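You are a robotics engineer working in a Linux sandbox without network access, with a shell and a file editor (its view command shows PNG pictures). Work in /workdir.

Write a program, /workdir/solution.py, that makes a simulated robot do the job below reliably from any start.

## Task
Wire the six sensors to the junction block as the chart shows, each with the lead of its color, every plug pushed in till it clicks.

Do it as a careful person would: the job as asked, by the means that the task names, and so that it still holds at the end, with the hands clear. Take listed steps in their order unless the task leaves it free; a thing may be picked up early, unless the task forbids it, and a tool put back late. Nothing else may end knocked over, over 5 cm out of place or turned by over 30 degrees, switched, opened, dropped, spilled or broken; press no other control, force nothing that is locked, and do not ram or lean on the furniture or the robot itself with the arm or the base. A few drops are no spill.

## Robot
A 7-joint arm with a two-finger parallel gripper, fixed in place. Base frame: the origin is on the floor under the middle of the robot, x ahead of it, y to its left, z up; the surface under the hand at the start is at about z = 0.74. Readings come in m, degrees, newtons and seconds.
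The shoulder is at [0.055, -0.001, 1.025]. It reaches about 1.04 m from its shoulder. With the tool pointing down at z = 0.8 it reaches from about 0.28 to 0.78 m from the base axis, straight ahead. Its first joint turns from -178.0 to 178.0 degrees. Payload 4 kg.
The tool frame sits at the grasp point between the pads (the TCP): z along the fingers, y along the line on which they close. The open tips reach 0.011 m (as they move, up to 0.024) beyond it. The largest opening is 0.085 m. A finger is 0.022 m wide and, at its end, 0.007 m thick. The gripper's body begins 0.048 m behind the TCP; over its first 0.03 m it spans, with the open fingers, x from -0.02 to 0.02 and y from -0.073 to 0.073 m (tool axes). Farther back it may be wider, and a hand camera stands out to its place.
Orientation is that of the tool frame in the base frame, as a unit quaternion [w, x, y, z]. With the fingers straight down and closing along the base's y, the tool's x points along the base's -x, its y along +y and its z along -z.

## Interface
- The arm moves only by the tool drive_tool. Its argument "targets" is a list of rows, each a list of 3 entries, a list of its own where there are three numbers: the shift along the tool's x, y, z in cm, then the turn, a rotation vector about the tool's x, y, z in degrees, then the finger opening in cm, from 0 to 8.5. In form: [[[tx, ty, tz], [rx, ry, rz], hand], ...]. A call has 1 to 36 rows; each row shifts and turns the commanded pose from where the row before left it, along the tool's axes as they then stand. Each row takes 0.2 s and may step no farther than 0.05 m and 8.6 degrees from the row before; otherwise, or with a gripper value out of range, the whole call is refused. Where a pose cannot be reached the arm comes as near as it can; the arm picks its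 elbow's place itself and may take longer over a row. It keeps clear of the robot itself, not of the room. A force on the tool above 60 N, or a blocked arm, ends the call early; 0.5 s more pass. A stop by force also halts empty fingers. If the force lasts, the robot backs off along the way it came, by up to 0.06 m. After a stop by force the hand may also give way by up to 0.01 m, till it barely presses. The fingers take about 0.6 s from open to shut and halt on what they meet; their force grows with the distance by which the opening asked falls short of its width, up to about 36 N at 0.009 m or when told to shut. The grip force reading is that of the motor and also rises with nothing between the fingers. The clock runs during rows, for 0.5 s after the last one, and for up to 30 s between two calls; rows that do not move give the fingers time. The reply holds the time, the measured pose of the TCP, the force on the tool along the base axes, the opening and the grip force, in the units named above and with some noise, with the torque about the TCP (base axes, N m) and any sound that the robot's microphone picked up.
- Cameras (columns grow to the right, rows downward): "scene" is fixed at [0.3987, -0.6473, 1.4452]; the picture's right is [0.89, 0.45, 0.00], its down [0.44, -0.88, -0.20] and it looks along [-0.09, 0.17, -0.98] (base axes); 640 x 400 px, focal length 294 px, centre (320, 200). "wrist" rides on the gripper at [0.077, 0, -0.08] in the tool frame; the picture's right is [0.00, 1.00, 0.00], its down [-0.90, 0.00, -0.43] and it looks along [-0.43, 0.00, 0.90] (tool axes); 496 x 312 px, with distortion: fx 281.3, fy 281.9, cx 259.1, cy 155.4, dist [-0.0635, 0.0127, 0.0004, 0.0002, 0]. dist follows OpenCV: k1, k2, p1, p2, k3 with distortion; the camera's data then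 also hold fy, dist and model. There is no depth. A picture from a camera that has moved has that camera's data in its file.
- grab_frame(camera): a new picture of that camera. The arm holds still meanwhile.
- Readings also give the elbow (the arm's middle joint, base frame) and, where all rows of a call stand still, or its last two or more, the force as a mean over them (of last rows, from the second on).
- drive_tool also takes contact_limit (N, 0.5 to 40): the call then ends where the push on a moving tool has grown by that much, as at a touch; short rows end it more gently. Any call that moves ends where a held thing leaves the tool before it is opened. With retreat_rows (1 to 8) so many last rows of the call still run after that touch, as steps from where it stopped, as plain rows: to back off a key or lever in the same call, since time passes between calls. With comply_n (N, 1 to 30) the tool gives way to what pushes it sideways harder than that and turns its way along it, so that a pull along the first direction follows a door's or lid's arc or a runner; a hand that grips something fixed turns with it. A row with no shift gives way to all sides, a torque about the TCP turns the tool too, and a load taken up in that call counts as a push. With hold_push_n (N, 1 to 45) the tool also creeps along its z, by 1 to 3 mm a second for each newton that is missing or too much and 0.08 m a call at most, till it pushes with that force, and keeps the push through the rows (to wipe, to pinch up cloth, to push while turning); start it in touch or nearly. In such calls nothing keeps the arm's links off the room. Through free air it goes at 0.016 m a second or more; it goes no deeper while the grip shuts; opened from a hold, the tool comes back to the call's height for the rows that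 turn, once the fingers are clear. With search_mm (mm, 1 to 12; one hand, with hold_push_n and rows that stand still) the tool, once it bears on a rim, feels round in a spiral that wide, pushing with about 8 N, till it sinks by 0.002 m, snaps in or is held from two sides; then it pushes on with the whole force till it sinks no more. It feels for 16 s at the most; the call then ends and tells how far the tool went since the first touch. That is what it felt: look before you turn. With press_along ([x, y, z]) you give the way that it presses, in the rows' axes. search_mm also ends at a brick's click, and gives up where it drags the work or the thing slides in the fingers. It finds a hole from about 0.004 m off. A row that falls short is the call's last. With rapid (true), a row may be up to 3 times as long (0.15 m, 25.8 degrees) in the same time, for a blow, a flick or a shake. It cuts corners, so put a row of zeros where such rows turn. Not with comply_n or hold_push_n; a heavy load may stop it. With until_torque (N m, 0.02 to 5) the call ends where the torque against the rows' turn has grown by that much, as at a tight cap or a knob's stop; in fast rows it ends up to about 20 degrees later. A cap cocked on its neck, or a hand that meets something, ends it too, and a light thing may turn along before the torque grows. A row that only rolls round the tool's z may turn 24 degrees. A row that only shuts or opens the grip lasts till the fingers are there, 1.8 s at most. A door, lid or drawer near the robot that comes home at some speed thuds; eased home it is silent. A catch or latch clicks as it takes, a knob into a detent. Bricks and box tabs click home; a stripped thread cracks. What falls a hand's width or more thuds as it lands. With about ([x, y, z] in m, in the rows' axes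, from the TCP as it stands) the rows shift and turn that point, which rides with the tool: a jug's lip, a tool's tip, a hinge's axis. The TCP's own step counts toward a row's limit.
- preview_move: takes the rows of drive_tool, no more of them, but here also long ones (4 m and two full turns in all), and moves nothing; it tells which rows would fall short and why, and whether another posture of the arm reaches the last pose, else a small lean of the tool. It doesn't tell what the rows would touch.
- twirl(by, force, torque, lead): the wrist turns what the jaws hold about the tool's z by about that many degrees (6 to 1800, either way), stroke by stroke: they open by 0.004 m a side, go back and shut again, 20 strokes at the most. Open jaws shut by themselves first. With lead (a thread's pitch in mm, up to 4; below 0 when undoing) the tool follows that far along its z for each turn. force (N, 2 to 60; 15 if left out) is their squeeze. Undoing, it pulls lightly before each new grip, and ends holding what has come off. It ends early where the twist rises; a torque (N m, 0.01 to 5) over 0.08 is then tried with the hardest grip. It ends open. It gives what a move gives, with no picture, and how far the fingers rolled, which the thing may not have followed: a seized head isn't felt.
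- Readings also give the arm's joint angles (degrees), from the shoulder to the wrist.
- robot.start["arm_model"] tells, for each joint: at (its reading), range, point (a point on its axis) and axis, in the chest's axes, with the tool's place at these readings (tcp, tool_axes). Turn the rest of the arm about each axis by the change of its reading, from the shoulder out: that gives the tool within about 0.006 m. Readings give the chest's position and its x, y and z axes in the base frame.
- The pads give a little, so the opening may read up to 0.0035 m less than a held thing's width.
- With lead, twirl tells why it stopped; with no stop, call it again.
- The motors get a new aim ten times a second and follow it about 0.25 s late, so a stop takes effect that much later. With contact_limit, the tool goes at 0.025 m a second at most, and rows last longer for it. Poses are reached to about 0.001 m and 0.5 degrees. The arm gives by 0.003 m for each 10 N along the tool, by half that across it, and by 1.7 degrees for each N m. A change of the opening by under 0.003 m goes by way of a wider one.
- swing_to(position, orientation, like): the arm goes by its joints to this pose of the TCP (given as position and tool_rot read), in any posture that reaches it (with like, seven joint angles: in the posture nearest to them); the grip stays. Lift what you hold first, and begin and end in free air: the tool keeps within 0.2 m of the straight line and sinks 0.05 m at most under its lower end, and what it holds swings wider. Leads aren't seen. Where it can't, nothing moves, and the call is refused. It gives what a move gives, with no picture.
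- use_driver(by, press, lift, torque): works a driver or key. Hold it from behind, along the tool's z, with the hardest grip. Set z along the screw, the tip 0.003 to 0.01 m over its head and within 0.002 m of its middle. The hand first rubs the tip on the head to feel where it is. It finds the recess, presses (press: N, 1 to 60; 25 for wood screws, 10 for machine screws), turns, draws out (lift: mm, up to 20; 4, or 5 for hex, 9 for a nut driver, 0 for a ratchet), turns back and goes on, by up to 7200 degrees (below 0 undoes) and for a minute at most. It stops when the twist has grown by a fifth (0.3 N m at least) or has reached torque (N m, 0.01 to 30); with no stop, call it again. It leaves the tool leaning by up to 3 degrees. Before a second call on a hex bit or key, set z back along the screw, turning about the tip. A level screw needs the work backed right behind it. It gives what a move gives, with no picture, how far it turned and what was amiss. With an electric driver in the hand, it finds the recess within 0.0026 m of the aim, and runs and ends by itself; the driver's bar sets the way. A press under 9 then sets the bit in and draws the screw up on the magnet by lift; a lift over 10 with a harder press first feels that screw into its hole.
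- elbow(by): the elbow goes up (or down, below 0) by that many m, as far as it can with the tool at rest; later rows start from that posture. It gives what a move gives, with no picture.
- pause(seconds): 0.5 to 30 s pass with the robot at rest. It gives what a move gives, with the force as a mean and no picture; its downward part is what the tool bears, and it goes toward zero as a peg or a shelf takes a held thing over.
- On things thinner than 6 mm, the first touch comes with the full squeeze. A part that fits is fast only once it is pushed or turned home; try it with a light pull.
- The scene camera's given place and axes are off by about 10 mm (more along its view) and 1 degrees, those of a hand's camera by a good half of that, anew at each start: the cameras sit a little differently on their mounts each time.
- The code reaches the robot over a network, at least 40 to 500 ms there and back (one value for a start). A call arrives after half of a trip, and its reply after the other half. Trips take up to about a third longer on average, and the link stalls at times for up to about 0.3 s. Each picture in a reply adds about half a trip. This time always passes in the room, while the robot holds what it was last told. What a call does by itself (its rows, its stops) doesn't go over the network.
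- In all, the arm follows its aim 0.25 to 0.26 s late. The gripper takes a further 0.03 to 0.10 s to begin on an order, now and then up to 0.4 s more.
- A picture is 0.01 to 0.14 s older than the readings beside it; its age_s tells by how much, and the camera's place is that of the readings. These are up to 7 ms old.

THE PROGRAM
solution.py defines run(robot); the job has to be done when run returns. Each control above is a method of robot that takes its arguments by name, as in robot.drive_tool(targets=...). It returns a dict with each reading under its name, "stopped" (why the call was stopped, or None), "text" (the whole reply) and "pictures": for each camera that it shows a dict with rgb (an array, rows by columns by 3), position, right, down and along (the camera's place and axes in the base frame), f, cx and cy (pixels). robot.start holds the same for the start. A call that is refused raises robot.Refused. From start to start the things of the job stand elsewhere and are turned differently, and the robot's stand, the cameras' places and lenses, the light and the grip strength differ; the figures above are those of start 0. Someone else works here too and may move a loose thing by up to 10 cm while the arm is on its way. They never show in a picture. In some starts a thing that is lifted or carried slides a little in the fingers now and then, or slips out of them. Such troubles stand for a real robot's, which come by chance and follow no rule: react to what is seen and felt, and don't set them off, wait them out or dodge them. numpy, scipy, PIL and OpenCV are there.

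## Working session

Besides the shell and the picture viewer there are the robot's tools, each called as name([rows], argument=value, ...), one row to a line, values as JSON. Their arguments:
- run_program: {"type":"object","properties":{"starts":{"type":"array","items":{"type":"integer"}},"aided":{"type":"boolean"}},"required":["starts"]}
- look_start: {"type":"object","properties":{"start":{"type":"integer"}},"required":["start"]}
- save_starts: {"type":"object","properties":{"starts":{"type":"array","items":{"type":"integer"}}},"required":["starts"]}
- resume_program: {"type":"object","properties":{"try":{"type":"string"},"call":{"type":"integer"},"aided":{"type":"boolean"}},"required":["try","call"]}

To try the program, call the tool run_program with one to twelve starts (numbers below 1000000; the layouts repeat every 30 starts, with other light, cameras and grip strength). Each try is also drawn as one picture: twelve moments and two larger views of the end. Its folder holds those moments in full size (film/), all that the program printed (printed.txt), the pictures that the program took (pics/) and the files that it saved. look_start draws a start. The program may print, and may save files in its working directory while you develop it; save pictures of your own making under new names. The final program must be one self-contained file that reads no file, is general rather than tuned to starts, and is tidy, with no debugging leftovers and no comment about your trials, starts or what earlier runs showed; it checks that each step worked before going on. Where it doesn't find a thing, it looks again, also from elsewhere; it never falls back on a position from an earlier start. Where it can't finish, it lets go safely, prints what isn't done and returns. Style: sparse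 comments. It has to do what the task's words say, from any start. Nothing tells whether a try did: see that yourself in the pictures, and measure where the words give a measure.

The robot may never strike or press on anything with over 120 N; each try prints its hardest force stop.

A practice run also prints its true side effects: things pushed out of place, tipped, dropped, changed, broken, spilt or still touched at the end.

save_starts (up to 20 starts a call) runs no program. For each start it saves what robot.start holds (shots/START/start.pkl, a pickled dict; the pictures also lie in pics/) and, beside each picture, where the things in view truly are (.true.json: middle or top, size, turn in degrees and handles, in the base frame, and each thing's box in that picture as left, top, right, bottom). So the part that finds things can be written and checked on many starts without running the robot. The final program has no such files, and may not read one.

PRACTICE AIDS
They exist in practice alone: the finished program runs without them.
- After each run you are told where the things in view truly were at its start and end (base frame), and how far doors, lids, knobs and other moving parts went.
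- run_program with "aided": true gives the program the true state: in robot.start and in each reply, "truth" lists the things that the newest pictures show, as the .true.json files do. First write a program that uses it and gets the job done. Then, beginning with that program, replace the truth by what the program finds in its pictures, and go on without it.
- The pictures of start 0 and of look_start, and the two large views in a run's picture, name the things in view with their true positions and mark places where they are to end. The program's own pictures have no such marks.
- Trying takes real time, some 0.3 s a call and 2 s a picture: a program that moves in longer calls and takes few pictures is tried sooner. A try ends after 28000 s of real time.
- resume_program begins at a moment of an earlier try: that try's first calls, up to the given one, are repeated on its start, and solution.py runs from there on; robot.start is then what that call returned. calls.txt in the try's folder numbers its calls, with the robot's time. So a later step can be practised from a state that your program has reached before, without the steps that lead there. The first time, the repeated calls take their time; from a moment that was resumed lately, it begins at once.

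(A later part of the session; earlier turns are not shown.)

View /workdir/tmp/end_3.png

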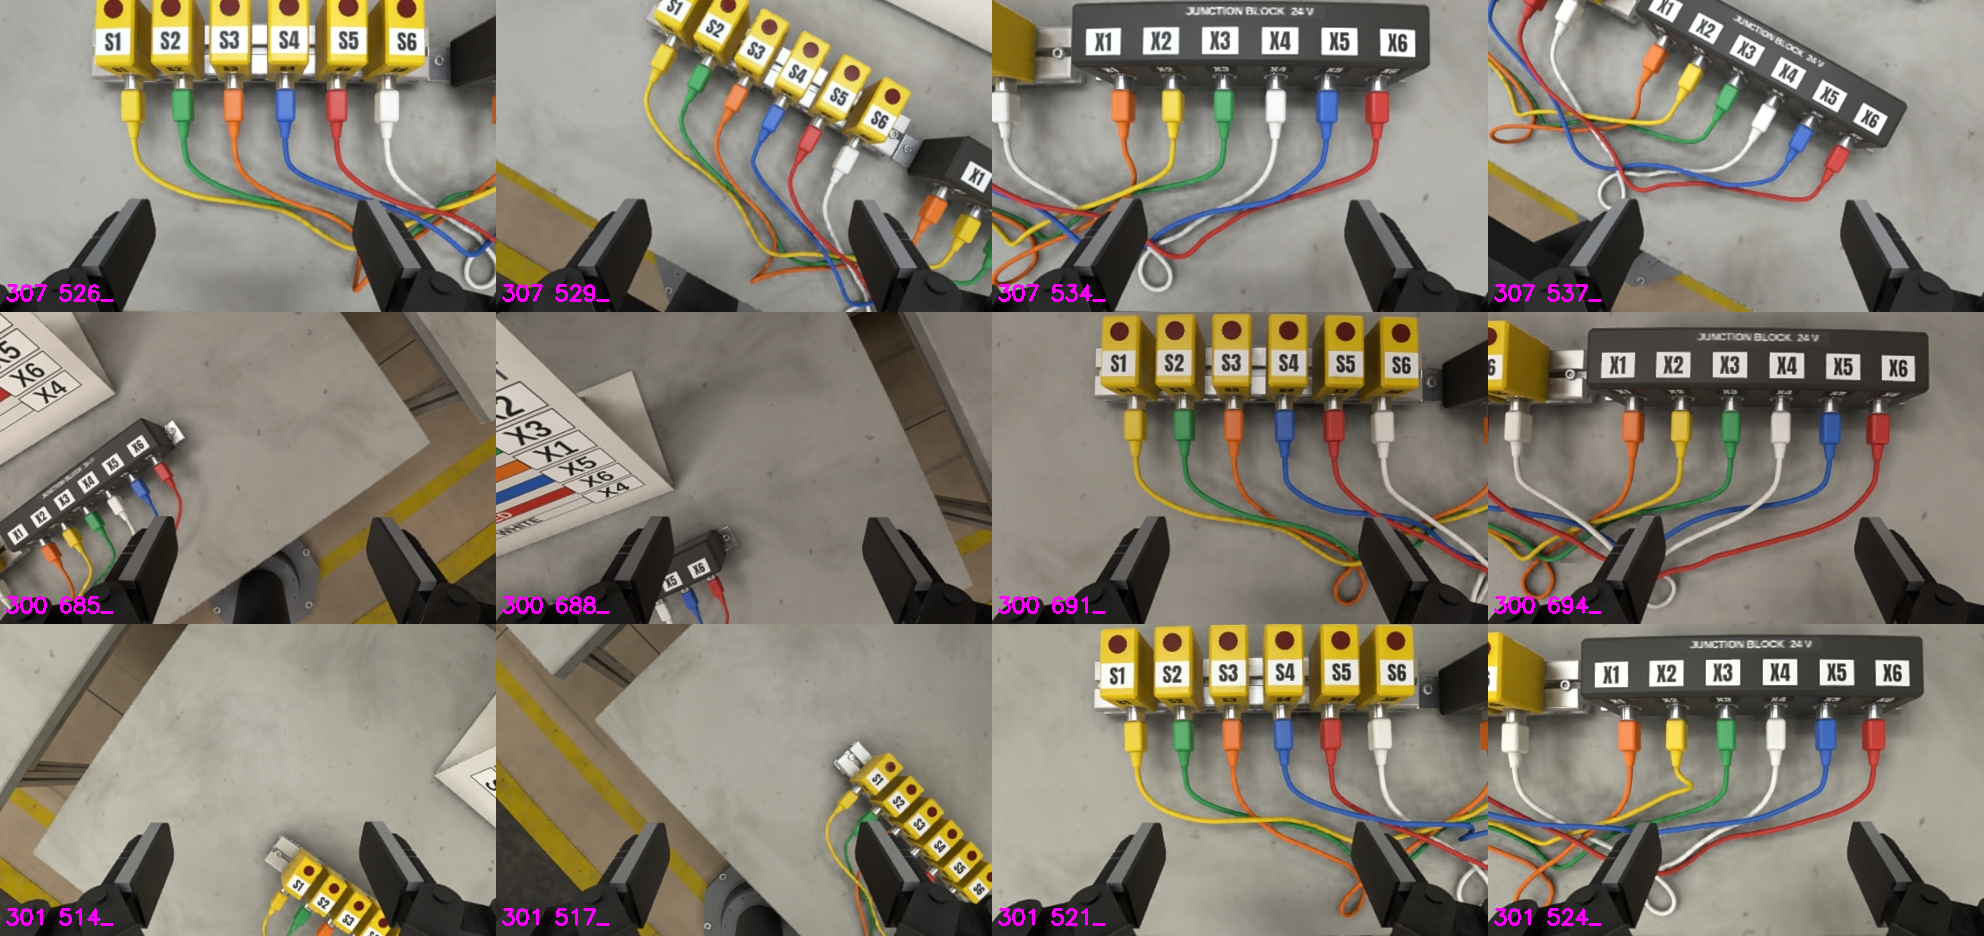

